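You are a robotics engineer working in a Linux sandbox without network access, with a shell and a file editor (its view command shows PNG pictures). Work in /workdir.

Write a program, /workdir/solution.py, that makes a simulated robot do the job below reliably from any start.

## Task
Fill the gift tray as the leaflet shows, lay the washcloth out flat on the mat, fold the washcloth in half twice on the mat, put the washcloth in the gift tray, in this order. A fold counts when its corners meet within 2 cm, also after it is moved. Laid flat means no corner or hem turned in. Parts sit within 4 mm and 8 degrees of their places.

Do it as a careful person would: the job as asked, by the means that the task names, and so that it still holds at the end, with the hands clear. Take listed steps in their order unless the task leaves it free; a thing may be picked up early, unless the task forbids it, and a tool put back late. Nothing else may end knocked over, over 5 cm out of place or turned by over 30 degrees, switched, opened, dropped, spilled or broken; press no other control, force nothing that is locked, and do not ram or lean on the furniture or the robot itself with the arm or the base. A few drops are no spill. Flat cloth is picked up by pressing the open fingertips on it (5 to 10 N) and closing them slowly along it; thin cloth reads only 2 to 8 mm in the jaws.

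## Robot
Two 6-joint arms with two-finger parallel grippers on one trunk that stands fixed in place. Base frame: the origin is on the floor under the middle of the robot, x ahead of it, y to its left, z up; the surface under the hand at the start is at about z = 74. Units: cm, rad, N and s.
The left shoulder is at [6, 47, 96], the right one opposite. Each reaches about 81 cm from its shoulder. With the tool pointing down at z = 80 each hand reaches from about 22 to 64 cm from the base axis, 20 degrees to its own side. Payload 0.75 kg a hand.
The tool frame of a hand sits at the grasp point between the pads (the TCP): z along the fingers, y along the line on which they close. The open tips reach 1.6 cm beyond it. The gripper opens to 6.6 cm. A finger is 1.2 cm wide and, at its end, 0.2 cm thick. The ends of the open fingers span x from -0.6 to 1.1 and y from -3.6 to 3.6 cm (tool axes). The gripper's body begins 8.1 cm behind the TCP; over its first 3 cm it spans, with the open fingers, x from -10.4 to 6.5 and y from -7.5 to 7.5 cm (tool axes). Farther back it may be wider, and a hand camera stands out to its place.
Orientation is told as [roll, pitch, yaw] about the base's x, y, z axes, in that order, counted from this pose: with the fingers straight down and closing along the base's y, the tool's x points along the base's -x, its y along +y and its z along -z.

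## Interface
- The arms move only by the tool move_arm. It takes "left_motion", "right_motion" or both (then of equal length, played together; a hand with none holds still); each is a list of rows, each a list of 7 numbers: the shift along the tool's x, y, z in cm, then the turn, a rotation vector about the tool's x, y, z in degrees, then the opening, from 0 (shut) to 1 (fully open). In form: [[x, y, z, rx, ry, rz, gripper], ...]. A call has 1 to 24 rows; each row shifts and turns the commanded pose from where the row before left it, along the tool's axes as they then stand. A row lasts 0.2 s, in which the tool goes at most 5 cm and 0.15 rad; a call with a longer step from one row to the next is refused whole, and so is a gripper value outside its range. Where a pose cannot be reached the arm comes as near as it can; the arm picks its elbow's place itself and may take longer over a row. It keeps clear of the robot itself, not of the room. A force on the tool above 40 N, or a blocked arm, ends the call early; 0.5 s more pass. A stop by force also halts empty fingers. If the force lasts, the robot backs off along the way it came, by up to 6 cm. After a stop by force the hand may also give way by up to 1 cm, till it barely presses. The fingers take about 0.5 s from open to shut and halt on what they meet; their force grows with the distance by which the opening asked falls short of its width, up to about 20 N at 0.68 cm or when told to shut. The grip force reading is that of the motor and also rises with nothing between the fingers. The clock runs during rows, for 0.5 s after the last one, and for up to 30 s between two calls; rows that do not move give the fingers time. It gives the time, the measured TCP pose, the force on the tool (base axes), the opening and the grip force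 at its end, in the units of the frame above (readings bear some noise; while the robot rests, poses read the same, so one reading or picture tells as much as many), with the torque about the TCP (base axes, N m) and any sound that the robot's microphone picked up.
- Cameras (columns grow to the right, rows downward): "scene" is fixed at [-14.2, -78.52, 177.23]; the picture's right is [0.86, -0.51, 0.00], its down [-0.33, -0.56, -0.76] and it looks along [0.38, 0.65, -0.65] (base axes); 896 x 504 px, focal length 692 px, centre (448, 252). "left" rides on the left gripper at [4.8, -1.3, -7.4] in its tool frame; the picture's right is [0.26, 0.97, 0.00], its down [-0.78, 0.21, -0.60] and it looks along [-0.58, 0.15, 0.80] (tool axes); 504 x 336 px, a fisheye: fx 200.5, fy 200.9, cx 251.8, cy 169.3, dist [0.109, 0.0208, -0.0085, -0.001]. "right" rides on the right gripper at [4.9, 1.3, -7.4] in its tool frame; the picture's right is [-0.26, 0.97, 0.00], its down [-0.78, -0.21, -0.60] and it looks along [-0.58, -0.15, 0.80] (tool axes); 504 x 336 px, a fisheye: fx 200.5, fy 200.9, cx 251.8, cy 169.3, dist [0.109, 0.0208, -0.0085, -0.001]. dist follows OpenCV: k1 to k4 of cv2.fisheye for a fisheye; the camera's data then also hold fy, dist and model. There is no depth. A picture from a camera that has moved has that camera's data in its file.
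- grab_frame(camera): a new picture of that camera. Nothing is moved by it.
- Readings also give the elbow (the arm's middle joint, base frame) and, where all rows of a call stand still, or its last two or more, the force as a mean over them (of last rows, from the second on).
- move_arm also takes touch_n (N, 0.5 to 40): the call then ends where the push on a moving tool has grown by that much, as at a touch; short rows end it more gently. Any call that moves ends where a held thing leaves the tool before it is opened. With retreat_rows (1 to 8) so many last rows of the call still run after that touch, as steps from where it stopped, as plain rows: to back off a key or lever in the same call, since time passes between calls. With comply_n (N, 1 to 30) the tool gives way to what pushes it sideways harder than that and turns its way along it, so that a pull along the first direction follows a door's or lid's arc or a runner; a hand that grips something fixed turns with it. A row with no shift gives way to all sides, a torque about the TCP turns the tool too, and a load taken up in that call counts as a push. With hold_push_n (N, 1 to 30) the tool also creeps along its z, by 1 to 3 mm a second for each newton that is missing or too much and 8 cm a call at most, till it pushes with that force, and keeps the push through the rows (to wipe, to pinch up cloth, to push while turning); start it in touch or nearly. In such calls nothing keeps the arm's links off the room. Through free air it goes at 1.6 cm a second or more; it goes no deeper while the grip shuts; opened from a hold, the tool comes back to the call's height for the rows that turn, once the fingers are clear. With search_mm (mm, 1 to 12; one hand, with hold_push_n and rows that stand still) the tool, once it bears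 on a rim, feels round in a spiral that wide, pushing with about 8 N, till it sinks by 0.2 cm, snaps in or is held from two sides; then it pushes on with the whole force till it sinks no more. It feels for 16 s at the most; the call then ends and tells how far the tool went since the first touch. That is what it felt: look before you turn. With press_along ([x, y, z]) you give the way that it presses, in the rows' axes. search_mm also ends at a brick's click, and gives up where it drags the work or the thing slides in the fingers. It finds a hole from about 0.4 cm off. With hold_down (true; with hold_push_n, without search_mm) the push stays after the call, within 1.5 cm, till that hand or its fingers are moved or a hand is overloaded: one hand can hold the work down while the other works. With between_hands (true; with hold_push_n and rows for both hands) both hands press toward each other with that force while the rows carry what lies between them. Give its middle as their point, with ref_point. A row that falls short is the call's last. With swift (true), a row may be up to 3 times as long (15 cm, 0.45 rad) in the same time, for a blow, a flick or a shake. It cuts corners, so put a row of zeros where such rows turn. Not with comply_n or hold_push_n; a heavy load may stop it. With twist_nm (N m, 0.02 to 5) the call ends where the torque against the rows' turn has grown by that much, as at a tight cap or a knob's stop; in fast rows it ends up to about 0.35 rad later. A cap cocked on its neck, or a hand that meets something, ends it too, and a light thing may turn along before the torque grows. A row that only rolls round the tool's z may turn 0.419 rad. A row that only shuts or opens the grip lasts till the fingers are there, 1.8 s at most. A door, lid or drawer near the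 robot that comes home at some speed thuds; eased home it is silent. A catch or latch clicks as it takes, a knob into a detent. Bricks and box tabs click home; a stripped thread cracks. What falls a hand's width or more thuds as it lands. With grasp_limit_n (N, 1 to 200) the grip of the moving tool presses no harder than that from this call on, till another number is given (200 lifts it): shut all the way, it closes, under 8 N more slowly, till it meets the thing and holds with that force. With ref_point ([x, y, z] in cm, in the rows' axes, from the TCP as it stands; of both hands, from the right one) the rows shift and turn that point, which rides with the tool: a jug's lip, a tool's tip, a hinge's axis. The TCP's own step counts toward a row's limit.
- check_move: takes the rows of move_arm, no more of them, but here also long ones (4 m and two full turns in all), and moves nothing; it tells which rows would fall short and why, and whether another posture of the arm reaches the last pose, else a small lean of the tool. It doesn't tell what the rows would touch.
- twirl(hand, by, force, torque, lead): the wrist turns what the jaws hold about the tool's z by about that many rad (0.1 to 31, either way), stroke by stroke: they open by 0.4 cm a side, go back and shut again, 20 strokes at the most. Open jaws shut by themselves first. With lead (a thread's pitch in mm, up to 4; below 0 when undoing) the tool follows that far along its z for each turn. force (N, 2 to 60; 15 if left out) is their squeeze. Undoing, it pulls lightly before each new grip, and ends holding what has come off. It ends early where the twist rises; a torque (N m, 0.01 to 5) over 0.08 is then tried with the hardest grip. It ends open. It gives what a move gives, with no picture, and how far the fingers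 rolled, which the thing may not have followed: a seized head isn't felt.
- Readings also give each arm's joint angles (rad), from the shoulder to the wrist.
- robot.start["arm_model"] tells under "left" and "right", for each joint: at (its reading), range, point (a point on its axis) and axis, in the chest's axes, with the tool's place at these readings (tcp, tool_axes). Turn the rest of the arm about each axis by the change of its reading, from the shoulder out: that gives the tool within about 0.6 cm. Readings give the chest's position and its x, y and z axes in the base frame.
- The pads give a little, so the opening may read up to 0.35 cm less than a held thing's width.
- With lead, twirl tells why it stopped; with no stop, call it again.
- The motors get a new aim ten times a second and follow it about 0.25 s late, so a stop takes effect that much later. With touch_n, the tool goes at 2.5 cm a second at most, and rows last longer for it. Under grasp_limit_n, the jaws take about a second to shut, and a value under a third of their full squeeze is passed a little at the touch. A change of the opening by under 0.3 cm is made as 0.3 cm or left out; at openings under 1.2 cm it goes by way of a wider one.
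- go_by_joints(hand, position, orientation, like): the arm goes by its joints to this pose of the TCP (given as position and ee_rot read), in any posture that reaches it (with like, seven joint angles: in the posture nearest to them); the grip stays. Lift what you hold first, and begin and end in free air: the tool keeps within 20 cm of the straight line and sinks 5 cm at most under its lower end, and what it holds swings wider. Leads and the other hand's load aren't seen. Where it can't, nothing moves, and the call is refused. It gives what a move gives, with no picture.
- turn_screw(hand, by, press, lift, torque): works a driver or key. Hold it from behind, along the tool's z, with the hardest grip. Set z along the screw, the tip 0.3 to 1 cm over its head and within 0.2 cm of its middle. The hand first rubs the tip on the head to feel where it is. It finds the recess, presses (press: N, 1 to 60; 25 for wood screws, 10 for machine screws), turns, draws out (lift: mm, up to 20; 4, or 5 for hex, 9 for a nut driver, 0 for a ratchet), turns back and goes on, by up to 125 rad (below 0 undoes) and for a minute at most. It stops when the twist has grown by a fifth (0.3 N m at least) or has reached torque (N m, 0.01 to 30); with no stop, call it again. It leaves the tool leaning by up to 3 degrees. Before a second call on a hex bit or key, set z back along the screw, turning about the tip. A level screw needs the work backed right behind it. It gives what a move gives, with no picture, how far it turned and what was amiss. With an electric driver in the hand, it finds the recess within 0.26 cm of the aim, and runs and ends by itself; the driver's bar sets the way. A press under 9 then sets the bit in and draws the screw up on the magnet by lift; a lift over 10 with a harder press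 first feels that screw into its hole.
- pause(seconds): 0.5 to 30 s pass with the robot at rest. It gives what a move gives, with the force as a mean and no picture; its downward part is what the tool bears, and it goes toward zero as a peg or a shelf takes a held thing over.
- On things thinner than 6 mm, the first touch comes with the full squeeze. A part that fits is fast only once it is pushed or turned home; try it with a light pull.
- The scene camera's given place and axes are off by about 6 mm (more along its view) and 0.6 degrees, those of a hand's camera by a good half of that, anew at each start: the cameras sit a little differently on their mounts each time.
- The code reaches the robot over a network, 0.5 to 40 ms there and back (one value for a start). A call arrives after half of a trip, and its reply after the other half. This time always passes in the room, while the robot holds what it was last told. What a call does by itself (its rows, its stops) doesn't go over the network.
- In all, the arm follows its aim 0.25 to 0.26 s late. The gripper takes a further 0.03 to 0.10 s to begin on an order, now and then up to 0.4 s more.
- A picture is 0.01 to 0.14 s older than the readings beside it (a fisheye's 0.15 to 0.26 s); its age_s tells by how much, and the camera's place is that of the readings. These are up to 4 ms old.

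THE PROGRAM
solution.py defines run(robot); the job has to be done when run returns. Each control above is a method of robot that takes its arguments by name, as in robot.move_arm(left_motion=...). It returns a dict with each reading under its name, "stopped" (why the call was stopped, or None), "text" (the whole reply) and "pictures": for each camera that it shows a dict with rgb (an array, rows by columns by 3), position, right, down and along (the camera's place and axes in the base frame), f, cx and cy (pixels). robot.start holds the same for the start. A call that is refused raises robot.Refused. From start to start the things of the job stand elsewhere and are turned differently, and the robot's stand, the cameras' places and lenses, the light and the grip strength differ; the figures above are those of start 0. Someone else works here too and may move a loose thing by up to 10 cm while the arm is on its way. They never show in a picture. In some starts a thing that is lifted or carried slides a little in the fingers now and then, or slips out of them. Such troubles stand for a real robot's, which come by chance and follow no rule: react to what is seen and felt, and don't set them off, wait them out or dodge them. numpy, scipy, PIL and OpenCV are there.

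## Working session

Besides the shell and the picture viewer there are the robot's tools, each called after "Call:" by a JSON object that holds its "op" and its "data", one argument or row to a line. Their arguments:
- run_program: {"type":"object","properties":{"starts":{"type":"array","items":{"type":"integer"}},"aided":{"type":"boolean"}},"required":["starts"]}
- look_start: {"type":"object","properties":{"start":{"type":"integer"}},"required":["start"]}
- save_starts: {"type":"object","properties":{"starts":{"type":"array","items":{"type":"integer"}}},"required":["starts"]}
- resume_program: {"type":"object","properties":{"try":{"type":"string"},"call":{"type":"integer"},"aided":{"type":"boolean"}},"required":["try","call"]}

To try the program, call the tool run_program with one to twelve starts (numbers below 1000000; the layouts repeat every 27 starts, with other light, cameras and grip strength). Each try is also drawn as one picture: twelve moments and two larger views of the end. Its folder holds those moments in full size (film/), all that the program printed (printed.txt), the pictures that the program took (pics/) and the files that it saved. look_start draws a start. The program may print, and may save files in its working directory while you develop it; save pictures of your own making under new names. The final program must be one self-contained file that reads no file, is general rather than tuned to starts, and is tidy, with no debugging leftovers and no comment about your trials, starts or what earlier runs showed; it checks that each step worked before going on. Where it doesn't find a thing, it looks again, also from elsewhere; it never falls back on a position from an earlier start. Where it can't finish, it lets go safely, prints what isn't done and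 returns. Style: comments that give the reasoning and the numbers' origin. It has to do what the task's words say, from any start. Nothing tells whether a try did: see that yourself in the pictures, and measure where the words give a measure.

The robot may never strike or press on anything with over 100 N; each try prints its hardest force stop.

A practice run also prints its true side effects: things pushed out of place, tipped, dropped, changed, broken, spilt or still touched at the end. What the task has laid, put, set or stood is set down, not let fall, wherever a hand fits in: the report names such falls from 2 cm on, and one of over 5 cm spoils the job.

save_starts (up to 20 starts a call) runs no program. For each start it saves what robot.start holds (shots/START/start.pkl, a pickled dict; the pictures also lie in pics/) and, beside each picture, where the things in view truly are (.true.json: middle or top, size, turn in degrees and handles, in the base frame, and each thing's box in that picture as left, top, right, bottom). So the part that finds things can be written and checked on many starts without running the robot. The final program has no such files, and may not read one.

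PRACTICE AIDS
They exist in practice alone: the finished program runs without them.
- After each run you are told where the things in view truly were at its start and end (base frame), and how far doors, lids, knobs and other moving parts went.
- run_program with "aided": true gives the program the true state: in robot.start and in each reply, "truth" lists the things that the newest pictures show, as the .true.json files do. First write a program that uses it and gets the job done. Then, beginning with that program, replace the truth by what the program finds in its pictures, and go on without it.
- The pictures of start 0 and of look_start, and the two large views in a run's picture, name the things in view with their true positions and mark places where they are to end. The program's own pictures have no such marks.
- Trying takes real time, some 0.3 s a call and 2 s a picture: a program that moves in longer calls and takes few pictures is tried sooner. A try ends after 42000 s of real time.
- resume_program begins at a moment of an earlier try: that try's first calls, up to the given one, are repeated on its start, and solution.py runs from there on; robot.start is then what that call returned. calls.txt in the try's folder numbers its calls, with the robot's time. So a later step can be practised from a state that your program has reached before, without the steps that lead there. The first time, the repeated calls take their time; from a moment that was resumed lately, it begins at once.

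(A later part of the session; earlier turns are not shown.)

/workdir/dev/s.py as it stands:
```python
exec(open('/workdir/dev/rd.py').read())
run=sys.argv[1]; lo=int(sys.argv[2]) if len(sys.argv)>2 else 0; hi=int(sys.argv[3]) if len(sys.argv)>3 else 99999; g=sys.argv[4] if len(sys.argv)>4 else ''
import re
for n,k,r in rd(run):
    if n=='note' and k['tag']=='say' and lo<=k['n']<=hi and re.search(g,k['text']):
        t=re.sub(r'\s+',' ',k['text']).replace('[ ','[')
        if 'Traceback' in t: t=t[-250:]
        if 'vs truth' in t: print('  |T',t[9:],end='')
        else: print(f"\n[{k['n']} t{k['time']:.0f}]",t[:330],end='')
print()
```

```bash
cd /workdir; cat src/f_tray.py
```

```text
# ---------------------------------------------------------------------------
# Filling the tray
# ---------------------------------------------------------------------------

GIFTS = (SOAP, CANDLE, BOTTLE, BALM)
CLOTH_PLACE = np.array([0.0, -3.3, TRAY_FLOOR])   # the middle of the tray's free part


class Packer(Bench):
    """Steps 1 to 5 of the leaflet."""

    def take_stock(self, views):
        """Finds all the rigid things, and the room that the cloth takes."""
        views = self.survey() + views
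        low, high = self.area()
        tray, rest, card = (self.things[shape] for shape in (TRAY, REST, CARD))
        for shape in (TRAY, INSERT) + GIFTS:
            if not self.spot(self.things[shape], views, (low, high)):
                # From afar a bright picture may wash a gift out against the tray's floor.
                self.find(self.things[shape], apply(tray.pose, [(0, -5, 0), (0, 5, 0)]) if shape in GIFTS else ())
        # The tray looks the same from both ends, but the gifts leave the insert's bay free.
        if np.mean([apply(inv(tray.pose), self.things[shape].middle)[1] for shape in GIFTS]) > 0:
            places = {shape: self.things[shape].pose for shape in GIFTS}
            tray.settle(tray.pose @ upright(0, 0, 0, 180), None)
            for shape, place in places.items():
                self.things[shape].settle(place, self.things[shape].carrier)
        for shape in GIFTS:
            self.face(self.things[shape], yaw_of(tray.pose))
        # The rest is of the tray's wood, so it is sought beside the tray.
        if not self.spot(rest, views, ((low[0], tray.points[:, 1].max() + 2), high)):
            self.find(rest)
        # The card stands 0.8 cm above the rest's foot, with its print (its -y) to the front.
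        self.face(rest, -90)
        card.settle(rest.pose @ pose((0, 0, 0.8)), rest)
        self.cloth_points = cloth_hull(views, (low, high))

    @staticmethod
    def face(thing, yaw):
        """Of the turns of a standing thing that look alike, takes the nearest to a yaw."""
        if thing.pose[2, 2] > 0.9:
            change = yaw - yaw_of(thing.pose)
            turn = change - (wrap(change, thing.shape.period) if thing.shape.period else 0)
            thing.settle(thing.pose @ upright(0, 0, 0, turn), thing.carrier)

    def tray_shift(self):
        """The least shift that takes the tray off the mat, leaves a hand room between the mat
        and the gifts, and brings all that is to be done in the tray within easy reach, but
        takes it no nearer to the leaflet behind the mat."""
        tray, arm = self.things[TRAY].pose, self.right
        outline = apply(tray, TRAY.edges(None)[::3, :3])
        work = apply(tray, [(-8.3, 10.2, 0), (8.3, 10.2, 0), (-5, -8, 0), (5, -8, 0)])

        def depth_behind_mat(points):
            return points[np.abs(points[:, 1] - self.mat[1, 3]) < 36, 0].max(initial=0)

        def off_mat(points):
            return np.abs(apply(inv(self.mat), points)[:, :2]).max(1).min() - MAT_HALF

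        def cost(shift):
            reach = norm((work + shift - arm.shoulder)[:, :2])
            faults = [2.5 - off_mat(outline + shift), 9 - off_mat(work[:2] + shift),
                      28 - reach.min(), reach.max() - 55, 27 - (work + shift)[:, 0].min(),
                      depth_behind_mat(outline + shift) - max(56, depth_behind_mat(outline)),
                      *np.minimum(self.area()[0], outline.min(0)[:2]) - (outline + shift).min(0)[:2]]
            return norm(shift) + 10 * np.maximum(faults, 0).sum()

        return min(level_grid((-14, -28), (12, 8), 1.0, 0.0).reshape(-1, 3), key=cost)

    def clear_mat(self):
        """Draws the tray aside by its wall, if it is in the way or out of reach."""
        tray, arm = self.things[TRAY], self.right
        shift = self.tray_shift()
        say("tray shift", shift)
        if norm(shift) < 1.5:
            return
        shift = shift + unit(shift)   # the arm trails, and the tray may turn a little
        points, way = self.obstacles(tray), tray.pose[:3, :3].T @ unit(shift)
        choices = []
        for *point, dx, dy, _ in polyline(rectangle(0, 0, 20.6, 27.0, TRAY_RIM - 1.2), 0.5):
            beside_stop = abs(point[1] - 6.9) < 2
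            if beside_stop or min(10.3 - abs(point[0]), 13.5 - abs(point[1]), key=lambda gap: gap < 0.1) < 2:
                continue
            for flip in (90, 270):
                grip = Grip(np.array(point), bearing((dx, dy)) + flip, 0.6, 2.6)
                M = tray.pose @ grip.tool
                # Drawn along a line through its middle, the tray does not turn.
                cost = abs(np.cross(point, way)[2]) + 3 * (point @ way < 0) + abs(wrap(yaw_of(M) - 180)) / 200
                choices.append((cost, len(choices), grip, M))
        for _, _, grip, M in sorted(choices):
            if arm.can(M, backed(M, 4), shifted(M, shift)) and not self.clashes(M, hand_solids(grip.opening, 0.3), points):
                break
        else:
            raise Trouble("the tray cannot be drawn off the mat")
        self.drag(arm, tray, grip, shift)
        if norm(self.tray_shift()) > 2.5:
            raise Lost("the tray is not yet clear of the mat")

    def drag(self, arm, thing, grip, shift, limit=200):
        """Draws a thing, with what it stands in, over the table."""
        target = self.close_on(arm, thing, grip, limit)
        self.move(arm, shifted(target, shift), speed=6, free=False)
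        base = thing.carrier or thing
        base.settle(shifted(base.pose, (arm.tool - target)[:3, 3] * (1, 1, 0)), None)
        self.let_go(arm, thing, thing.carrier)
        self.find(base)

    def shoving(self, thing, place, way, gap):
        """The pose in which both fingertips are about to push a block across its length:
        in the insert's widest pocket, or else behind it. They lean so that the hand stays on
        the side away from the robot's plate."""
        wall = (*POCKETS[SOAP], 0) if thing.shape is INSERT else (0, 0, 0)
        wall = apply(place, wall) + way * (1.15 if thing.shape is INSERT else -thing.shape.size[1] / 2)
        outward = way * np.sign(way[0])
        point = wall - way * (0.65 + gap) + UP * (thing.shape.size[2] - 0.9)
        return self.left.hand(point, bearing(outward), 20, bearing(-outward), TIPS)

    def shove(self, thing, goal):
        arm = self.left
        way = thing.pose[:3, 1] * np.sign(thing.pose[:3, 1] @ (goal - thing.pose)[:3, 3])
        self.travel(arm, raised(self.shoving(thing, thing.pose, way, 0.5), 4), 3.6)
        if not self.refit(thing, self.look(arm)):
            raise Lost(f"the {thing.name} is no longer where it was")
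        way = thing.pose[:3, 1] * np.sign(thing.pose[:3, 1] @ way)
        start, end = self.shoving(thing, thing.pose, way, 0.5), shifted(thing.pose, (goal - thing.pose)[:3, 3] @ way * way)
        self.move(arm, raised(start, 1.6), speed=8)
        self.creep(arm, raised(start, 1.4), TIPS, 0.15, 2)
        # Fingers that land on the block's top draw it along by friction.
        self.move(arm, start, speed=2, free=False, touch_n=9)
        self.move(arm, raised(self.shoving(thing, end, way, -0.4), min(0.5, arm.tool[2, 3] - start[2, 3])), speed=5, free=False)
        self.move(arm, shifted(arm.tool, -0.4 * way), shifted(arm.tool, 5 * UP - 0.4 * way), speed=10)
        thing.settle(end, None)
        self.find(thing)

    def free_at(self, thing, place, margin):
        """Whether a thing would stand there wholly on the table, with so much room round it."""
        points = np.vstack([self.obstacles(thing, *self.riders(thing)), self.cloth_points])
        own = apply(place, thing.shape.points[::7])
        return own[:, 0].min() > self.area()[0][0] and cdist(own[:, :2], points[:, :2]).min() > margin

    def meeting_place(self, arm, thing, stance, next_grip):
        """A free place between the arms where one of them can set a thing down in a
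        stance, so that both this grip and the next are easy; None if there is none."""
        def stretch(spot):
            return max(norm(spot - side.shoulder[:2]) for side in self.arms) + 8 / (spot[0] - 26)

        found = []
        for x, y in sorted(itertools.product(range(30, 47, 4), range(-16, 9, 4)), key=stretch):
            for turn in (0, 30, -30, 60, -60, 90, -90, 120, -120, 150, -150, 180):
                place = upright(x, y, self.floor((x, y, 0)), yaw_of(thing.pose) + turn) @ stance
                first = self.free_at(thing, place, 3.5) and self.best_grip(arm, thing, thing.pose, place)
                second = first and next_grip(place)
                if second:
                    found.append((first.cost + second.cost + abs(turn) / 300, len(found), place))
                    if found[-1][0] < 0.8:
                        return place
            if len(found) > 5:
                break
        return min(found)[2] if found else None

    def carry(self, arm, thing, goal):
        if thing.carrier is not arm:
            self.take(arm, thing, goal)
        self.set_down(arm, thing, goal)

    def within_reach(self, thing, place, outward):
        """Moves a place away from the robot till the left hand could grip a thing
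        there from above, and a little more, since a pushed thing falls short."""
        grip = Grip(UP * GRIPS[thing.shape][0][0], 90, 0, 0).tool
        for step in np.arange(0, 12, 0.5):
            M = shifted(place, outward * (step - 0.8))
            if any(self.left.can(M @ upright(0, 0, 0, turn) @ grip) for turn in (0, 180)):
                break
        return shifted(place, outward * step)

    def off_plate(self, thing):
        """Gets the insert or the rest out from beside the plate, where no hand can close on it."""
        arm, outward = self.left, thing.pose[:3, 1] * np.sign(thing.pose[0, 1])
        place = self.within_reach(thing, shifted(thing.pose, outward * 1.5), outward)
        if thing.shape is REST:
            # There is no room for the fingers behind it, but its card can be held. The grip is
            # gentle and low, or the rest would tip, and by the faces as soon as they are in reach.
            card, shift = self.things[CARD], (place - thing.pose)[:3, 3]
            options = [Grip(UP * 2.7, closing + flip, width, opening, tilt) for _, closing, width, opening in GRIPS[CARD]
                       for tilt in (0, 15, -15, 25, -25) for flip in (0, 180)]
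            for grip in options:
                M = card.pose @ grip.tool
                if arm.can(shifted(M, -0.7 * outward), backed(M, 7), shifted(M, shift)):
                    return self.drag(arm, card, grip, shift, 8)
            raise Trouble("the card rest cannot be reached")
        grip = self.best_grip(arm, thing, place)
        in_the_way = self.clashes(self.shoving(thing, place, outward, 0), hand_solids(3.6, 1.5), self.obstacles(thing))
        if in_the_way or not (self.free_at(thing, place, 1.5) and grip and grip.cost < 2.5):
            self.persist(self.things[REST], lambda: self.bring(CARD))
        if not self.best_grip(arm, thing, thing.pose):
            self.shove(thing, place)

    def stand_up(self, thing):
        """Stands a fallen gift up. The hand has to lean by 45 degrees before and after,
        so a gift that lies among other things is first laid down in the open."""
        def erect(place):
            middle = apply(place, thing.shape.middle)
            turn = rot(unit(np.cross(place[:3, 2], UP)) * np.arccos(place[2, 2]))
            return pose((*middle[:2], self.floor(middle)), turn @ place[:3, :3])

        def next_grip(place):
            return self.best_grip(self.right, thing, place, erect(place))

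        if thing.carrier is not None or not next_grip(thing.pose):
            stance = max(thing.shape.stances, key=lambda M: abs(M[2, :3] @ thing.pose[2, :3]))
            if stance[2, :3] @ thing.pose[2, :3] < 0:   # it lies on the opposite side
                stance = stance @ upright(0, 0, 0, 180)
            arms = [arm for arm in (self.right, self.left) if self.best_grip(arm, thing, thing.pose)]
            place = self.meeting_place(arms[0], thing, stance, next_grip) if arms else None
            if place is None:
                raise Lost(f"the fallen {thing.name} cannot be gripped")
            self.carry(arms[0], thing, place)
            self.find(thing)
        self.carry(self.right, thing, erect(thing.pose))
        self.find(thing)

    def bring(self, shape):
        """Passes a part on till the right hand can take it straight to its seat.
        The card cannot stand alone, so it comes in its rest."""
        thing, goal = self.things[shape], self.things[TRAY].pose @ BAY
        goal = goal if shape is INSERT else goal @ SEATS[shape]
        load = thing.carrier if thing.carrier is self.things[REST] else thing
        if shape in GIFTS and lean_of(thing.pose) > 60 and thing.carrier not in self.arms:
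            self.stand_up(thing)

        def last_grip(place):
            return self.best_grip(self.right, thing, place @ inv(load.pose) @ thing.pose, goal)

        grip = thing.carrier is self.right or last_grip(load.pose)
        if grip is True or grip and grip.cost < 3.5:
            return
        if load.shape is REST and self.rest_home is None:
            self.rest_home = load.pose
        for _ in range(3 if load.shape in (INSERT, REST) and load.carrier is None else 0):
            if load.pose[0, 3] < 33 and not any(self.best_grip(arm, load, load.pose) for arm in self.arms):
                self.off_plate(load)
        for arm in [load.carrier] if load.carrier in self.arms else self.arms:
            place = self.best_grip(arm, load, load.pose) and self.meeting_place(arm, load, np.eye(4), last_grip)
            if place is not None:
                return self.carry(arm, load, place)
        raise Lost(f"the {thing.name} cannot be brought within reach")

    def seated(self, shape, views):
        """Whether pictures show a part level, down in its seat and within 3 mm of its middle.
        The insert may have drawn the tray along; there is no other place within 1.2 cm
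        where it could lie on the tray's floor."""
        thing, host = self.things[shape], self.things[TRAY if shape is INSERT else INSERT]
        seat = host.pose @ SEATS[shape]
        M, share, _ = max((fit_shape(shape, seat, views, self.known(thing), reach, (0.5, 0.5, 0.3, 0.03, 0.03, 0.1))
                           for reach in (5.0, 12.0)), key=lambda fit: fit[1])
        miss = to_six(inv(seat) @ M)
        say("seated", shape.name, miss * [1, 1, 1, 57, 57, 57], round(share, 2))
        return (share > LEAST_SHARE.get(shape, 0.4) and norm(miss[:2]) < (1.2 if shape is INSERT else 0.3)
                and abs(miss[2]) < 0.45 and norm(miss[3:]) < np.radians(6))

    def pack(self, shape):
        """Takes a part with the right hand and puts it into its seat."""
        arm, thing, tray = self.right, self.things[shape], self.things[TRAY]
        host = tray if shape is INSERT else self.things[INSERT]
        for gift in (self.things[gift] for gift in GIFTS if shape is INSERT):
            # A gift that was knocked over may lie in the insert's bay.
            if lean_of(gift.pose) > 60 and gift.carrier is tray and apply(inv(tray.pose), gift.points)[:, 1].max() > 6.5:
                self.persist(gift, lambda: self.stand_up(gift))
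        self.bring(shape)
        if thing.carrier is not arm:
            if shape is INSERT:
                self.find(tray)   # once it is held, the insert hides most of the tray
            self.origin = thing.pose
            self.take(arm, thing, host.pose @ SEATS[shape])
        depth, tries = (TRAY_RIM - TRAY_FLOOR, 1) if shape is INSERT else (POCKET_DEPTH, 8 if shape is CARD else 4)
        if not self.fit_in(arm, thing, host, SEATS[shape], depth, tries):
            if shape is not CARD:   # the card cannot stand by itself
                self.set_down(arm, thing, self.origin)
            raise Lost(f"the {thing.name} would not go into the {host.name}")
        # From above, a leaning part looks much like an upright one, so it is seen from the side too.
        views = [self.look(arm)]
        for side in (-8, 8):
            aside = arm.leaning(shifted(arm.tool, side * host.pose[:3, 1] + 2 * UP))
            if len(views) < 2 and arm.can(aside):
                self.travel(arm, aside)
                views.append(self.look(arm))
        for again in (False, True):
            if again:
                views = self.views_of(arm, thing.middle, 22)
            if host is not tray and views:
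                self.refit(host, views[0])
            thing.seated = bool(views) and self.seated(shape, views)
            if thing.seated:
                self.refit(self.things[INSERT], views[0])
                return
        raise Lost(f"the {thing.name} is not in its seat")

    def return_rest(self):
        """Puts the rest back where it stood; the last bit toward the plate it is pushed."""
        rest, home = self.things[REST], self.rest_home
        if home is not None and norm((rest.pose - home)[:2, 3]) > 6.5:
            outward = home[:3, 1] * np.sign(home[0, 1])
            self.carry(self.left, rest, self.within_reach(rest, home, outward))
        if home is not None and norm((rest.pose - home)[:2, 3]) > 2.5:
            self.shove(rest, home)

    def fill_tray(self):
        things = self.things
        self.rest_home = self.origin = None
        self.persist(things[TRAY], self.clear_mat)
        for shape in (INSERT, CARD) + GIFTS:
            self.persist(things[shape], lambda: self.pack(shape))
        self.persist(things[REST], self.return_rest)
```

```bash
cd /workdir; cat src/e_bench.py
```

```text
# ---------------------------------------------------------------------------
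# Looking for things, moving among them, taking them and setting them down
# ---------------------------------------------------------------------------

def hand_solids(width, margin):
    """Fingers and body of a hand; the camera stands out at the body's front."""
    return finger_solids(width, margin) + [
        box_solid((-10.4 - margin, -7.5 - margin, -25), (6.5 + margin, 7.5 + margin, -8.1 + margin)),
        box_solid((2, -3.5, -12), (7.0 + margin, 3.5, -6.5 + margin))]


def inside(points, solids):
    return np.any([(points @ solid[:, :3].T <= solid[:, 3]).all(-1) for solid in solids], axis=0)


def backed(M, distance):
    return M @ pose((0, 0, -distance))


class Grip:
    """A way to hold a thing: a point between the fingertips in its frame, the
    direction (yaw) in which the jaws close, what they then read and how far they open
    before, and a tilt about the line of closing."""

    def __init__(self, point, closing, width, opening, tilt=0.0):
        R = rot(np.radians(tilt) * heading(closing)) @ spin(closing - 90) @ DOWN_AXES
        self.tool = pose(point - R @ TIPS, R)
        self.width, self.opening, self.cost = width, opening, 0.0


# For each shape, best first: the height of the fingertips above its foot, the
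# direction of closing, its width there and the opening. In its place the insert
# stands 1.1 cm above the rim, and the gifts have neighbours along x, but for the
# soap, which has the card along y. The tips end 1.3 cm or more above the insert.
GRIPS = {INSERT: [(2.1, 90, 5.8, 6.6)], REST: [(0.9, 90, 3.2, 5.0)],
         CARD: [(3.4, 90, 0.25, 3.0), (4.6, 0, 6.0, 6.6)], SOAP: [(2.9, 0, 6.0, 6.6), (2.9, 90, 2.2, 4.2)],
         CANDLE: [(2.9, 90, 4.2, 6.2)], BOTTLE: [(3.3, 90, 3.2, 5.2)], BALM: [(3.6, 90, 1.7, 3.8)]}


def grips(shape, places):
    """The grips with level jaws and fingers from above at all of a thing's places,
    the most upright first. Past 50 degrees the hand's body would touch the table."""
    # An insert that has fallen among the gifts may have to be taken off its middle.
    offsets = (0, 4, -4) if shape is INSERT and places[0][2, 3] > MAT_TOP + 0.25 else (0,)
    kinds, found = [(pose((x, 0, height)), *kind) for x in offsets for height, *kind in GRIPS[shape]], []
    if shape is SOAP:   # lying flat, it can also be taken by its top and its foot
        kinds.append((pose(shape.middle, rot([0, np.pi / 2, 0])), 0, shape.size[2], 6.2))
    for rank, (frame, closing, width, opening) in enumerate(kinds):
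        # On a thing that lies, the tips reach past its middle as far as the table allows.
        room = (places[0] @ frame)[2, 3] - apply(places[0], shape.points)[:, 2].min()
        for flip, tilt in itertools.product((0, 180), range(-90, 91, 5)):
            grip = Grip(np.zeros(3), closing + flip, width, opening, tilt)
            lean = lean_of(places[0] @ frame @ grip.tool)
            bite = min(0.9, room - 0.15 - np.sin(np.radians(lean))) * (lean_of(places[0]) > 45)
            grip.tool = frame @ backed(grip.tool, -max(0.0, bite))
            tools = [place @ grip.tool for place in places]
            grip.cost = max(map(lean_of, tools)) / 10 + 10 * rank
            if all(M[2, 2] < 0 and lean_of(M) <= 51 and abs(M[2, 1]) < 0.4 for M in tools):
                found.append(grip)
    return sorted(found, key=lambda grip: grip.cost)


# The arm strays by 2 to 3 mm even on a short way, and the seats leave 1.5 to 2 mm
# in all. So a part comes in tilted and short of its seat: its low side dips in,
# meets the far wall and draws the light tray along, till the high side drops in too.
# The slopes along x and y (degrees) are about two thirds of those that would jam.
ENTRY_SLOPES = {INSERT: (3, 4.5), CARD: (6, 12), SOAP: (7, 7), CANDLE: (10, 10), BOTTLE: (13, 13), BALM: (18, 18)}
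ENTRY_SHORT, ENTRY_PAST = 0.28, 0.2
FIRST_ACROSS = 0


class Entry:
    """A sweep of a part over its seat in a level direction, in the axes of the seat's rim."""

    def __init__(self, shape, way, across_first=True):
        self.way = np.sign(way) if shape.period else unit(way)
        self.slope = np.radians(ENTRY_SLOPES[shape]) * self.way[:2]
        self.start = -ENTRY_SHORT * self.way
        dips = np.abs(self.slope) * shape.size[:2] / 2
        # A block goes in along one axis, is levelled that way, and then goes along the other.
        # Going across first, its long sides guide it; going across last, they square the tray to it.
        axes = np.eye(3)[[1, 0] if across_first else [0, 1]]
        self.legs = list(self.way * axes) if shape.period else [self.way]
        self.last_shares = axes[1, :2]
        # The height of the foot's middle when it lands, and of its high side above that at the end.
        self.landing, self.dip = (dips[0] - dips[1], dips @ self.last_shares) if shape.period else (0.0, norm(dips))
        # Between the legs, the foot's height and the shares of its slopes.
        self.between = (-self.landing, (1, 1)) if across_first else (-self.dip, self.last_shares)
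        self.clearance = dips[0] if shape.period else self.dip
        self.push = self.way if across_first else self.legs[-1]

    def at(self, place, z, shares=(1, 1)):
        return pose(place * (1, 1, 0) + UP * z, rot(np.cross(UP, np.r_[self.slope * shares, 0])))


# The share of a thing's edge points that a true fit has at least, where it is not 0.45.
LEAST_SHARE = {TRAY: 0.3, CARD: 0.3, INSERT: 0.55}


class Bench(Body):
    """The robot with what it knows of its table."""

    def __init__(self, robot):
        super().__init__(robot)
        self.things = {shape: Thing(shape) for shape in (TRAY, INSERT, REST, CARD, SOAP, CANDLE, BOTTLE, BALM)}
        self.mat = None
        self.cloth_points = np.zeros((0, 3))

    def known(self, *but):
        return [thing for thing in self.things.values() if thing.offset is not None and thing not in but]

    def load(self, arm):
        return [thing for thing in self.known() if thing.rides_on(arm)]

    def busy(self, arm):
        """Whether a hand holds a thing, or up to four layers of cloth."""
        return bool(self.load(arm)) or (arm.opening == 0 and 0.12 < arm.width < 1.5)

    def floor(self, point):
        on_mat = np.abs(apply(inv(self.mat), point)[:2]).max() < MAT_HALF
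        return MAT_TOP if on_mat else TABLE

    def other(self, arm):
        return self.right if arm is self.left else self.left

    def nearest(self, point):
        return self.left if point[1] > 0 else self.right

    # ---- moving

    def obstacles(self, *but):
        return np.vstack([np.zeros((0, 3))] + [thing.points for thing in self.known(*but)])

    @staticmethod
    def clashes(M, solids, points):
        """Whether solids in the tool frame would hold any of the points at the pose M."""
        return inside(apply(inv(M), points[norm(points - M[:3, 3]) < 22]), solids).any()

    def solids(self, arm, width, margin):
        """The hand and a box round each thing that it carries, in the tool frame."""
        solids = hand_solids(width, margin)
        for thing in self.load(arm):
            to_thing = inv(thing.pose) @ arm.tool
            box = box_solid(thing.shape.low - margin, thing.shape.high + margin)
            solids.append(np.c_[box[:, :3] @ to_thing[:3, :3], box[:, 3] - box[:, :3] @ to_thing[:3, 3]])
        return solids

    def move(self, arm, *path, **options):
        arrived = super().move(arm, *path, **options)
        self.check_hold(arm)
        return arrived

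    def travel(self, arm, goal, opening=None, speed=25.0):
        """Goes up, across and down to a pose. A load goes no higher than it takes to
        clear the things on the way: what slips from a low hand does not fall far."""
        self.make_way(self.other(arm), goal)
        load, start = self.load(arm), arm.tool
        solids = self.solids(arm, max(arm.width, opening or 0), 0.8)
        points = np.vstack([self.obstacles(*load), self.cloth_points])
        lowest = min(start[2, 3], goal[2, 3]) if load else TABLE + 12
        for z in lowest + np.arange(0, 24):
            ends = [M if z <= M[2, 3] else arm.leaning(raised(M, z - M[2, 3])) for M in (start, goal)]
            joints = [arm.solve(M, WRIST_REACH + 0.7) for M in ends]
            if any(q is None for q in joints):
                continue
            way = [pose(ends[0][:3, 3] + share * (ends[1] - ends[0])[:3, 3],
                        arm.true(joints[0] + share * (joints[1] - joints[0]))[:3, :3])
                   for share in np.linspace(0, 1, 24)[1:-1]]
            # Under way the arm sags by up to 1.5 cm more than where it comes to rest.
            sags = [min(1.5, *(norm((M - end)[:2, 3]) / 3 for end in ends)) for M in way]
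            if not any(self.clashes(raised(M, -sag), solids, points) or arm.meets_plate(M) for M, sag in zip(way, sags)):
                break
        path = [M for M, plain in zip(ends, (start, goal)) if M is not plain] + [goal]
        if not self.move(arm, *path, speed=speed, opening=opening):
            raise Lost(f"the {arm.name} hand was stopped on its way")

    def parking(self, arm):
        return arm.reaching((30, arm.side * 38, 102), -arm.side * 50, 10)

    def rise(self, arm):
        """Lifts a low hand straight up, clear of all that stands on the table."""
        above = arm.leaning(raised(arm.tool, TABLE + 13 - arm.tool[2, 3]))
        if arm.tool[2, 3] < TABLE + 11.5 and arm.can(above):
            self.move(arm, above)

    def make_way(self, arm, goal):
        """Parks an empty hand if it is within 32 cm of where the other one is going."""
        near = arm.side * (arm.tool[1, 3] - goal[1, 3]) < 32
        if near and not self.busy(arm) and norm(arm.tool[:3, 3] - self.parking(arm)[:3, 3]) > 3:
            self.rise(arm)
            self.move(arm, self.parking(arm), speed=25)

    # ---- looking

    def area(self):
        """The table within reach; it ends 2.4 cm before the mat, and 70 cm either side of its middle."""
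        x, y = self.mat[:2, 3]
        return (x - MAT_HALF - 1.4, max(-72, y - 66)), (68, min(60, y + 66))

    def survey(self, turn=0.0):
        """Pictures of the whole table from three distances a side. A loaded hand stays."""
        arms = [arm for arm in self.arms if not self.busy(arm)]
        views = [self.look(arm) for arm in self.arms if arm not in arms]
        for arm in arms:
            self.rise(arm)
        for x, z, tilt in ((26, 103, 0), (37, 104, 4), (45, 102, 16)):
            paths = {arm: [arm.reaching((x, arm.side * (31 - turn / 3), z), -arm.side * turn, tilt)] for arm in arms}
            self.move_both(paths, 25, {arm: FULL_OPEN for arm in arms})
            views += [self.look(arm) for arm in arms]
        return views

    def views_of(self, arm, point, distance):
        """Pictures of a place from two sides, for depth."""
        views = []
        for turn, ahead in ((-35, 0), (35, 14)):
            M = arm.viewing(point, distance, arm.azimuth(point) + turn, 0, ahead)
            if M is not None:
                aside = shifted(M, heading(arm.azimuth(point) + 90) * turn * distance / 130)
                self.travel(arm, aside if arm.can(aside) else M, FULL_OPEN)
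                views.append(self.look(arm))
        return views

    def spot(self, thing, views, area, fallen=False):
        """Searches pictures for a thing; True if it is there."""
        floors = [TABLE + 0.25]
        insert = self.things[INSERT]
        if thing.shape in POCKETS and insert.carrier is self.things[TRAY]:
            floors += [insert.pose[2, 3] + INSERT_TOP - depth for depth in (0, POCKET_DEPTH)]
        if thing.shape is CARD:
            floors.append(TABLE + 0.9)   # in its rest
        riders = [other for other in self.known() if other.rides_on(thing)]
        last, seat = None if thing.offset is None else thing.pose, None
        host = self.things[TRAY] if thing is insert else insert
        if thing.shape in SEATS and last is not None and host.rides_on(self.things[TRAY]) | (thing is insert):
            seat = host.pose @ SEATS[thing.shape]
            seat = seat if norm((seat - last)[:2, 3]) < 3 else None
        M = search(thing.shape, views, self.known(thing, *riders), area, floors, last, seat, fallen)
        if M is None:
            return False
        if thing.offset is not None and thing.shape.period < 360 and M[2, 2] > 0.9:
            # Of the turns that look alike, the one nearest to the last known is meant.
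            change = yaw_of(thing.pose) - yaw_of(M)
            M = M @ upright(0, 0, 0, change - (wrap(change, 180) if thing.shape.period else 0))
        support = self.support(thing, M)
        if lean_of(M) > 60:   # the pictures tell the height of a lying thing less well than its floor does
            floor = support.pose[2, 3] + TRAY_FLOOR if support else self.floor(M[:3, 3])
            M = raised(M, max(0.0, floor - apply(M, thing.shape.points)[:, 2].min()))
        thing.settle(M, support)
        if thing.shape is TRAY and insert.seated:
            any(self.refit(insert, view) for view in views)
        return True

    def support(self, thing, M):
        """The thing that another one stands in, if any."""
        for shape in (INSERT, REST, TRAY) if thing.shape in POCKETS else (TRAY,) if thing.shape is INSERT else ():
            host = self.things[shape]
            if host.offset is not None and (np.abs(apply(inv(host.pose), M[:3, 3])[:2]) < shape.size[:2] / 2).all():
                return host
        return None

    def around(self, place):
        low, high = self.area()
        return np.maximum(place[:2] - 16, low), np.minimum(place[:2] + 16, high)

    def find(self, thing, places=(), fallen=False):
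        """Looks for a thing round its last place, or closely at other likely places,
        and then over the whole table, twice. Returns the pictures that show it."""
        spots = [] if thing.offset is None else [(thing.middle, 30), (thing.middle, 19)]
        for place, distance in spots + [(place, 19) for place in places]:
            place = np.r_[place[:2], TABLE + 2]
            arm = self.nearest(place)
            if self.busy(arm):   # the other hand looks across, from well away
                arm, distance = self.other(arm), distance + 22
            views = self.views_of(arm, place, distance)
            if views and self.spot(thing, views, self.around(place), fallen):
                return views
        for turn in (0, 60):
            views = self.survey(turn)
            if self.spot(thing, views, self.area(), fallen):
                return views
        raise Trouble(f"the {thing.name} was not found")

    def refit(self, thing, view, swivels=()):
        """Corrects a thing's pose by a close picture; False if it is not about there.
        A held thing is also tried as if it had swivelled in the jaws by so many degrees."""
        if thing.shape is CARD and isinstance(thing.carrier, Thing):
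            thing = thing.carrier   # seen from above, a standing card is a mere line
        held = isinstance(thing.carrier, Arm)
        spread, axes = (HELD, view.tool) if held else (ASKEW if 5 < lean_of(thing.pose) < 85 else RESTING, None)
        reaches = (5.0, 11.0, 25.0)
        if thing.shape is TRAY:
            # From close by its pale, parallel edges are mistaken for one another, and
            # the pictures that found it are better. This one only confirms them.
            spread, reaches = np.array(RESTING) / 25, (3.5,)
        fits = []
        while len(fits) < len(reaches) and not any(fit[1] > 0.75 for fit in fits):
            fits.append(fit_shape(thing.shape, thing.pose, [view], self.known(thing), reaches[len(fits)], spread, axes))
        M, share, count = max(fits, key=lambda fit: fit[1])
        for swivel in swivels:
            guess = view.tool @ pose(R=rot([0, np.radians(swivel), 0])) @ thing.offset
            fit = fit_shape(thing.shape, guess, [view], self.known(thing), 14.0, spread, axes)
            if fit[1] > share + 0.08:
                M, share, count = fit
        say("refit", thing.name, "held" * held, to_six(inv(thing.pose) @ M) * [1, 1, 1, 57, 57, 57], round(share, 2), count)
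        if share < LEAST_SHARE.get(thing.shape, 0.45) or count < 20:
            return False
        if thing.shape is INSERT and thing.seated:
            # The insert is a close fit in the tray and far easier to see, so it places both.
            tray = M @ inv(BAY)
            thing.carrier.settle(upright(*tray[:2, 3], M[2, 3] - TRAY_FLOOR, yaw_of(tray)), None)
        else:
            thing.settle(M, thing.carrier)
        return True

    # ---- taking and setting down

    def riders(self, thing):
        return [other for other in self.known() if other.rides_on(thing)]

    def top(self, thing):
        return max(other.points[:, 2].max() for other in [thing] + self.riders(thing))

    def best_grip(self, arm, thing, *places):
        """The cheapest grip that suits all the places, or None. Leaning costs, and so
        does a wrist near the end of its roll, which leaves no room to correct."""
        points, best = self.obstacles(thing, *self.riders(thing)), None
        for grip in grips(thing.shape, places):
            tools = [place @ grip.tool for place in places]
            if best and grip.cost >= best.cost:
                break
            if not all(arm.can(M, backed(M, 4)) for M in tools):
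                continue
            if any(self.clashes(M, hand_solids(grip.opening if M is tools[0] else grip.width + 0.8, 0.1), points)
                   for M in tools):
                continue
            roll = max(abs(arm.solve(M)[5]) for M in tools)
            grip.cost += roll / 10 + 10 * max(0.0, roll - 2.7)
            if not best or grip.cost < best.cost:
                best = grip
        return best

    def check_hold(self, arm):
        """Raises Lost if the thing in a hand has slipped out: the jaws have closed."""
        for thing in self.load(arm):
            if thing.carrier is arm and arm.width < 0.5 * thing.held_width:
                thing.settle(thing.pose, None)
                raise Lost(f"the {thing.name} slipped out of the {arm.name} hand")

    def close_on(self, arm, thing, grip, limit=200):
        """Brings the jaws round a thing and shuts them. Returns the tool's target."""
        depth = self.top(thing) - apply(thing.pose @ grip.tool, TIPS)[2]
        self.travel(arm, arm.leaning(backed(thing.pose @ grip.tool, depth + 2.5)), grip.opening)
        # The last look comes as late as it can, for the thing may have been moved.
        if not self.refit(thing, self.look(arm)):
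            raise Lost(f"the {thing.name} is no longer where it was")
        target = thing.pose @ grip.tool
        self.move(arm, backed(target, depth + 0.7), speed=10)
        self.creep(arm, backed(target, depth + 0.5), TIPS, 0.15, 2)
        self.move(arm, target, speed=3, free=False, touch_n=20)
        say("take", thing.name, apply(inv(target), apply(arm.tool, TIPS)) - TIPS, arm.force)
        if (inv(target) @ arm.tool)[2, 3] > -0.6:
            self.grip(arm, 0, limit)
            say("width", arm.width, arm.squeeze)
            # The pads give by up to 0.35 cm.
            if max(grip.width - 0.5, grip.width / 3) < arm.width < grip.width + 0.25:
                return target
            self.grip(arm, grip.opening)
        self.move(arm, backed(target, depth + 2.0), speed=10)
        raise Lost(f"the {arm.name} hand missed the {thing.name}")

    def take(self, arm, thing, goal):
        """Grips a thing so that it can be set down at the goal, and lifts it clear."""
        grip = self.best_grip(arm, thing, thing.pose, goal)
        if grip is None:
            raise Lost(f"the {arm.name} hand has no grip on the {thing.name}")
        target = self.close_on(arm, thing, grip)
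        # A thing that stands in a seat must leave it straight up.
        lift = 2.4 if thing.carrier in (self.things[REST], self.things[INSERT]) else 1.5
        # Closing centres the thing between the pads, and squares it to them.
        slide = (inv(arm.tool) @ target)[:3, 3] * (1, 0, 1)
        thing.settle(arm.tool @ pose(slide) @ inv(grip.tool), arm)
        thing.held_width = arm.width
        self.move(arm, raised(target, lift), speed=8)

    def let_go(self, arm, thing, carrier):
        """Opens the jaws by no more than neighbours allow, and backs off."""
        thing.settle(thing.pose, carrier)
        self.grip(arm, min(arm.width + 1.4, FULL_OPEN))
        self.move(arm, arm.leaning(backed(arm.tool, self.top(thing) - apply(arm.tool, TIPS)[2] + 2.5)), speed=12)

    def hover(self, arm, thing, goal):
        """Carries a thing to a pose and sees how it now sits in the jaws."""
        self.travel(arm, goal @ inv(thing.offset), speed=18)
        view = self.look(arm)
        self.check_hold(arm)
        self.refit(thing, view)
        return view

    def set_down(self, arm, thing, goal):
        self.hover(arm, thing, raised(goal, 1.5))
        self.move(arm, raised(goal, -0.25) @ inv(thing.offset), speed=6, free=False)
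        say("set down", thing.name, to_six(inv(goal) @ thing.pose), arm.force)
        self.let_go(arm, thing, None)
        thing.settle(shifted(goal, (thing.pose - goal)[:3, 3] * (1, 1, 0)), None)

    def lookout(self, arm, thing, host, mouth):
        """A place near a seat's mouth from where the held thing leaves edges of the
        host in view, both lengthwise and across. Near and low places are preferred."""
        solids, points = self.solids(arm, arm.width, 0.6), self.obstacles(thing)
        stand_in, choices = Thing(thing.shape), [(0.0, (0, 0, 7))]
        for offset in itertools.product((0, -5, 5), (4, -4, 10), (2.5, 7)):
            stand_in.settle(mouth @ pose(offset), None)
            M = stand_in.pose @ inv(thing.offset)
            if arm.can(M) and not self.clashes(M, solids, points):
                edges = visible_edges(host.shape, host.pose, arm.view.moved_to(M), self.known(host, thing) + [stand_in])
                shown = min(45, *np.abs(edges[:, 3:5]).sum(0))
                choices.append((shown - norm(offset) / 2 - 2 * offset[2], offset))
        return mouth @ pose(max(choices)[1])

    def entries(self, arm, thing, host, mouth):
        """The sweeps that the arm can make without touching the parts nearby. It
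        strays most along its reach, so those that go that way come first."""
        inward = host.pose[:3, :3].T @ heading(arm.azimuth(mouth[:3, 3]) + 180) * (1, 1, 0)
        solids, points, found = hand_solids(arm.width, 0.15), self.obstacles(thing), []
        for turn in (0, 180, 90, 270):
            way = spin(turn) @ inward
            if thing.shape is INSERT:
                way[1] = 1.0   # toward the end wall, not the small stops
            entry = Entry(thing.shape, way, thing.shape is not INSERT or thing.sweeps % 2 == FIRST_ACROSS)
            tools = [mouth @ M @ inv(thing.offset) for M in (entry.at(entry.start, 1.0), entry.at(0.4 * entry.way, -0.5))]
            if arm.can(*tools) and not any(self.clashes(M, solids, points) for M in tools):
                found.append(entry)
        return found

    def sweep(self, arm, thing, mouth, entry, depth):
        """Works a held part into its seat; True if it went all the way down."""
        def go(place, z, shares, speed=1.5):
            self.move(arm, mouth @ entry.at(place, z, shares) @ inv(thing.offset), speed=speed, free=False)
            say("sweep", np.r_[place[:2], z], to_six(inv(mouth) @ thing.pose) * [1, 1, 1, 57, 57, 57], arm.force)
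            return (inv(mouth) @ thing.pose)[:3, 3]

        above = mouth @ entry.at(entry.start, entry.clearance + 0.5) @ inv(thing.offset)
        self.travel(arm, raised(above, 0.7), speed=12)
        self.move(arm, above, speed=4)
        self.creep(arm, above, thing.offset[:3, 3], 0.15, 2)
        say("way", entry.way)
        # The arm gives by 1 cm to 8 N, and a part that hangs by one end swivels in the jaws
        # from 5 N on. So the aim lies only 3 mm below the part, and runs ahead of it
        # till friction is overcome.
        aim, shares = entry.start, (1, 1)
        foot = go(aim, entry.landing - 0.3, shares, 2)
        rim = max(0.0, foot[2] - entry.landing)
        for leg in entry.legs:
            if leg is not entry.legs[0]:
                foot = go(aim + 0.2 * entry.legs[0], rim + entry.between[0] - 0.25, entry.between[1])
                aim, shares = foot + 0.1 * entry.legs[0], entry.last_shares
            for lead in (0.3, 0.7, 1.1):
                aim = aim + leg * (ENTRY_PAST + lead - aim @ leg)
                foot = go(aim, max(foot[2] - 0.25, -0.7), shares)
                if foot @ leg > ENTRY_PAST - 0.05:
                    break
        # It keeps pushing on, tilted, till the high side is well below the rim.
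        for z in (0.55, 0.85):
            aim = aim + 0.25 * entry.push
            foot = go(aim, rim - entry.dip - z, shares)
            if foot[2] < rim - entry.dip - 0.25:
                foot = go(foot, min(foot[2] - 0.3, -1.1), (0, 0), 2)
                return go(foot, -depth - 0.4, (0, 0), 3)[2] < rim + 0.45 - depth
        return False

    def tap(self, arm, card, mouth):
        """Pictures do not tell how far the card stands out of the jaws, and it slides under a
        push. So it is touched down on the wood between its slot and the soap's pocket."""
        place = mouth @ pose((0, -0.82, 0))
        self.travel(arm, raised(place, 1.2) @ inv(card.offset), speed=12)
        self.move(arm, raised(place, -0.45) @ inv(card.offset), speed=3, free=False)
        say("tap", to_six(inv(place) @ card.pose) * [1, 1, 1, 57, 57, 57], arm.force)
        card.settle(raised(card.pose, (mouth - card.pose)[2, 3]), arm)

    def fit_in(self, arm, thing, host, seat, depth, tries):
        """Puts a held thing into its seat (a pose in the host), so deep below a rim.
        False if it would not go in; it is then still held."""
        def mouth():
            return host.pose @ raised(seat, depth)

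        for _ in range(tries):
            view = self.hover(arm, thing, self.lookout(arm, thing, host, mouth()))
            if not self.refit(host, view):
                self.find(self.things[TRAY])
                self.refit(host, self.hover(arm, thing, self.lookout(arm, thing, host, mouth())))
            entries = self.entries(arm, thing, host, mouth())
            if not entries:
                break
            if thing.shape is CARD:
                self.tap(arm, thing, mouth())
            thing.sweeps += 1
            if self.sweep(arm, thing, mouth(), entries[(thing.sweeps - 1) % len(entries)], depth):
                # The tray has come along: the seat is where the part is.
                tray = self.things[TRAY]
                tray.settle(shifted(tray.pose, (thing.pose - host.pose @ seat)[:3, 3] * (1, 1, 0)), None)
                self.let_go(arm, thing, host)
                thing.settle(host.pose @ seat, host)
                return True
            # It may have swivelled, so it comes out with room to spare and is looked at.
            height = mouth()[2, 3] + 1.0 + thing.shape.size[0] / 10 - thing.pose[2, 3]
            self.move(arm, arm.leaning(raised(arm.tool, height)), speed=6)
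            self.refit(thing, self.look(arm), (-10, 10, -20, 20, -30, 30))
        return False

    def persist(self, thing, step, tries=8):
        """Runs a step on a thing; after a failed grasp it finds the thing and starts over."""
        for _ in range(tries):
            try:
                return step()
            except Lost as reason:
                say("LOST", reason)
                # Jaws that have shut over a pocket would grip it from inside as they open.
                for arm in self.arms:
                    if not self.busy(arm):
                        self.rise(arm)
                # It may have been moved along with what it stands in.
                tray, rest = self.things[TRAY], self.things[REST]
                if thing.rides_on(tray):
                    self.find(tray)
                sought = rest if thing.rides_on(rest) else thing
                if not isinstance(sought.carrier, Arm):
                    views = self.find(sought, fallen=True)
                    # What has fallen may have knocked the gifts over.
                    for gift in self.known(sought, *(self.things[shape] for shape in (TRAY, INSERT, REST, CARD))):
                        if gift.carrier in (tray, None) and norm(gift.middle - sought.middle) < 18:
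                            self.spot(gift, views, self.around(gift.middle), fallen=True)
        raise Trouble(f"the {thing.name} could not be handled")
```

```bash
cd /workdir; python3 dev/s.py 028_start393 85 160 'LOST|way|sweep|STOP|SHORT|take|set down|refit|seated' | cut -c1-140 | head -60; for r in 027_start352 027_start360 027_start361 027_start364 027_start367 027_start370 027_start373 027_start376 028_start382 028_start385 028_start387 028_start390 028_start393 028_start395 028_start396 028_start398 028_start404; do echo $r $(python3 dev/s.py $r 0 2000 'way |would not go|seated wooden|seated insert' | awk '{printf "%s ", ($3=="way"? "w"$4$5 : $3)}' | sed 's/seated.*/seated/'); done
```

```text
[86 t122] take insert [-0.21 0.06 0.12] [0.7 0.1 1.4]
[92 t132] refit insert held [-0.04 0.02 0. -0.43 -0.18 0.06] 0.85 282
[93 t133] set down insert [0.08 -0.01 -0.08 -0. 0. 0. ] [-4.3 6.9 4.9]
[106 t152] refit insert [0.04 -0.02 0.04 -0.11 -0.19 0.15] 0.92 335
[110 t156] take insert [-0.13 -0.19 0.36] [-3.5 -4.6 0.3]
[115 t164] refit insert held [0.23 -0.01 0.01 -0.11 -0.8 0.16] 0.87 287
[115 t164] refit tray [-0.03 0.02 0. -0. 0. 0.02] 0.9 154
[117 t167] way [-1. 1. 0.]
[118 t169] sweep [0.28 -0.28 -0.01] [0.39 -0.44 -0.29 -4.78 -3.29 -0.03] [0.7 -0.7 3.1]
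[119 t170] sweep [-0.5 -0.28 -0.54] [0.36 -0.33 -0.54 -4.29 -3.48 -0.76] [0.8 -3.1 4.4]
[120 t172] sweep [-0.9 -0.28 -0.7 ] [0.04 -0.59 -0.71 -4.78 -3.36 -1.08] [-0.6 -2.8 1.7]
[121 t172] sweep [-1.3 -0.28 -0.7 ] [0.03 -0.57 -0.72 -4.79 -3.37 -0.97] [-0.7 -4.4 6.5]
[122 t174] sweep [-1.5 -0.28 -0.48] [-1.36 -0.25 -0.46 -4.65 -0.19 -0.2 ] [-1.8 -0.9 -0.8]
[123 t176] sweep [-1.46 0.5 -0.7 ] [-1.31 0.36 -0.7 -5.09 -0.08 0.47] [-7.5 -2.4 3.6]
[124 t177] sweep [-1.46 0.75 -0.78] [-1.3 0.66 -0.74 -4.79 -0.07 0.13] [-7.3 -2.3 4.4]
[125 t178] sweep [-1.3 0.66 -1.1 ] [-1.27 1.05 -0.88 0.72 -0.35 -0.23] [3.6 1. 5.9]
[126 t180] sweep [-1.27 1.05 -2.3 ] [-1.21 1.25 -1.31 0.4 -0.12 0.15] [-13.3 -1.8 18.9]
[129 t183] refit insert held [0.2 -0.02 0.35 -0.64 -5.67 -0.22] 0.9 291
[129 t183] LOST the right hand cannot reach [42. 1. 79.]
[132 t185] refit insert held [-0. -0.01 0.01 -0.29 0.03 -0.05] 0.86 280
[132 t185] refit tray [0. 0.03 0. 0. -0. -0.16] 0.23 41
[142 t200] refit insert held [0. -0.01 -0.01 -0.17 -0.02 0.01] 0.88 286
[142 t200] refit tray [0.09 0.07 0. 0. -0. 0.13] 0.81 140
[144 t203] way [1. 1. 0.]
[145 t205] sweep [-0.28 -0.28 -0.01] [-0.24 -0.26 -0.1 -4.49 2.84 0.11] [3.1 0. 10.1]
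[146 t206] sweep [-0.28 0.5 -0.35] [-0.19 0.24 -0.62 -5.04 3.16 -0.28] [-5.3 -1.3 0.1]
[147 t207] sweep [-0.28 0.7 -0.54] [-0.14 0.56 -0.73 -5.02 3.09 -0.47] [-6.3 -3.4 0.6]
[148 t209] sweep [0.5 0.66 -0.7 ] [0.04 0.54 -1.21 -0.42 3.45 -0.1 ] [4.1 2.8 -2.1]
[149 t211] sweep [0.9 0.66 -0.7 ] [0.6 0.59 -0.93 -0.47 2.93 0.39] [-2.9 1.4 -3. ]
[150 t213] sweep [1.15 0.91 -1.07] [0.85 0.92 -1.27 -0.18 3.17 0.09] [-5.3 0.3 0.9]
[151 t214] sweep [0.85 0.92 -1.57] [1.01 0.99 -1.35 0.23 -0.33 -0.18] [1.7 -0.8 4.4]
[152 t215] sweep [1.01 0.99 -2.3 ] [1.05 1.32 -1.38 0.49 -0.04 0.02] [-10.6 -2.4 15.7]
[155 t218] refit insert held [0.04 -0.01 -0.01 -0.14 -1.42 -0.13] 0.91 296
[155 t218] LOST the right hand cannot reach [42. 1. 79.]
[158 t221] refit insert held [-0. -0. 0. -0.06 0. -0.02] 0.88 285
[158 t221] refit tray [-0.01 0.02 0. 0. 0. -0.07] 0.14 24
027_start352 w[1.1. seated
027_start360 w[1.1. LOST w[1.1. LOST w[1.1. LOST
027_start361 w[-1.1. seated
027_start364 w[-1.1. seated
027_start367 w[1.1. seated
027_start370 w[1.1. seated
027_start373 w[1.1. seated
027_start376 w[1.1. seated
028_start382 w[1.1. LOST w[-1.1. seated
028_start385 w[-1.1. LOST w[1.1. LOST w[1.1. seated
028_start387 w[1.1. seated
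028_start390 w[1.1. seated
028_start393 w[-1.1. w[1.1. w[1.1. seated
028_start395 w[-1.1. seated
028_start396 w[1.1. seated
028_start398 w[1.1. seated
028_start404 w[1.1. seated
```

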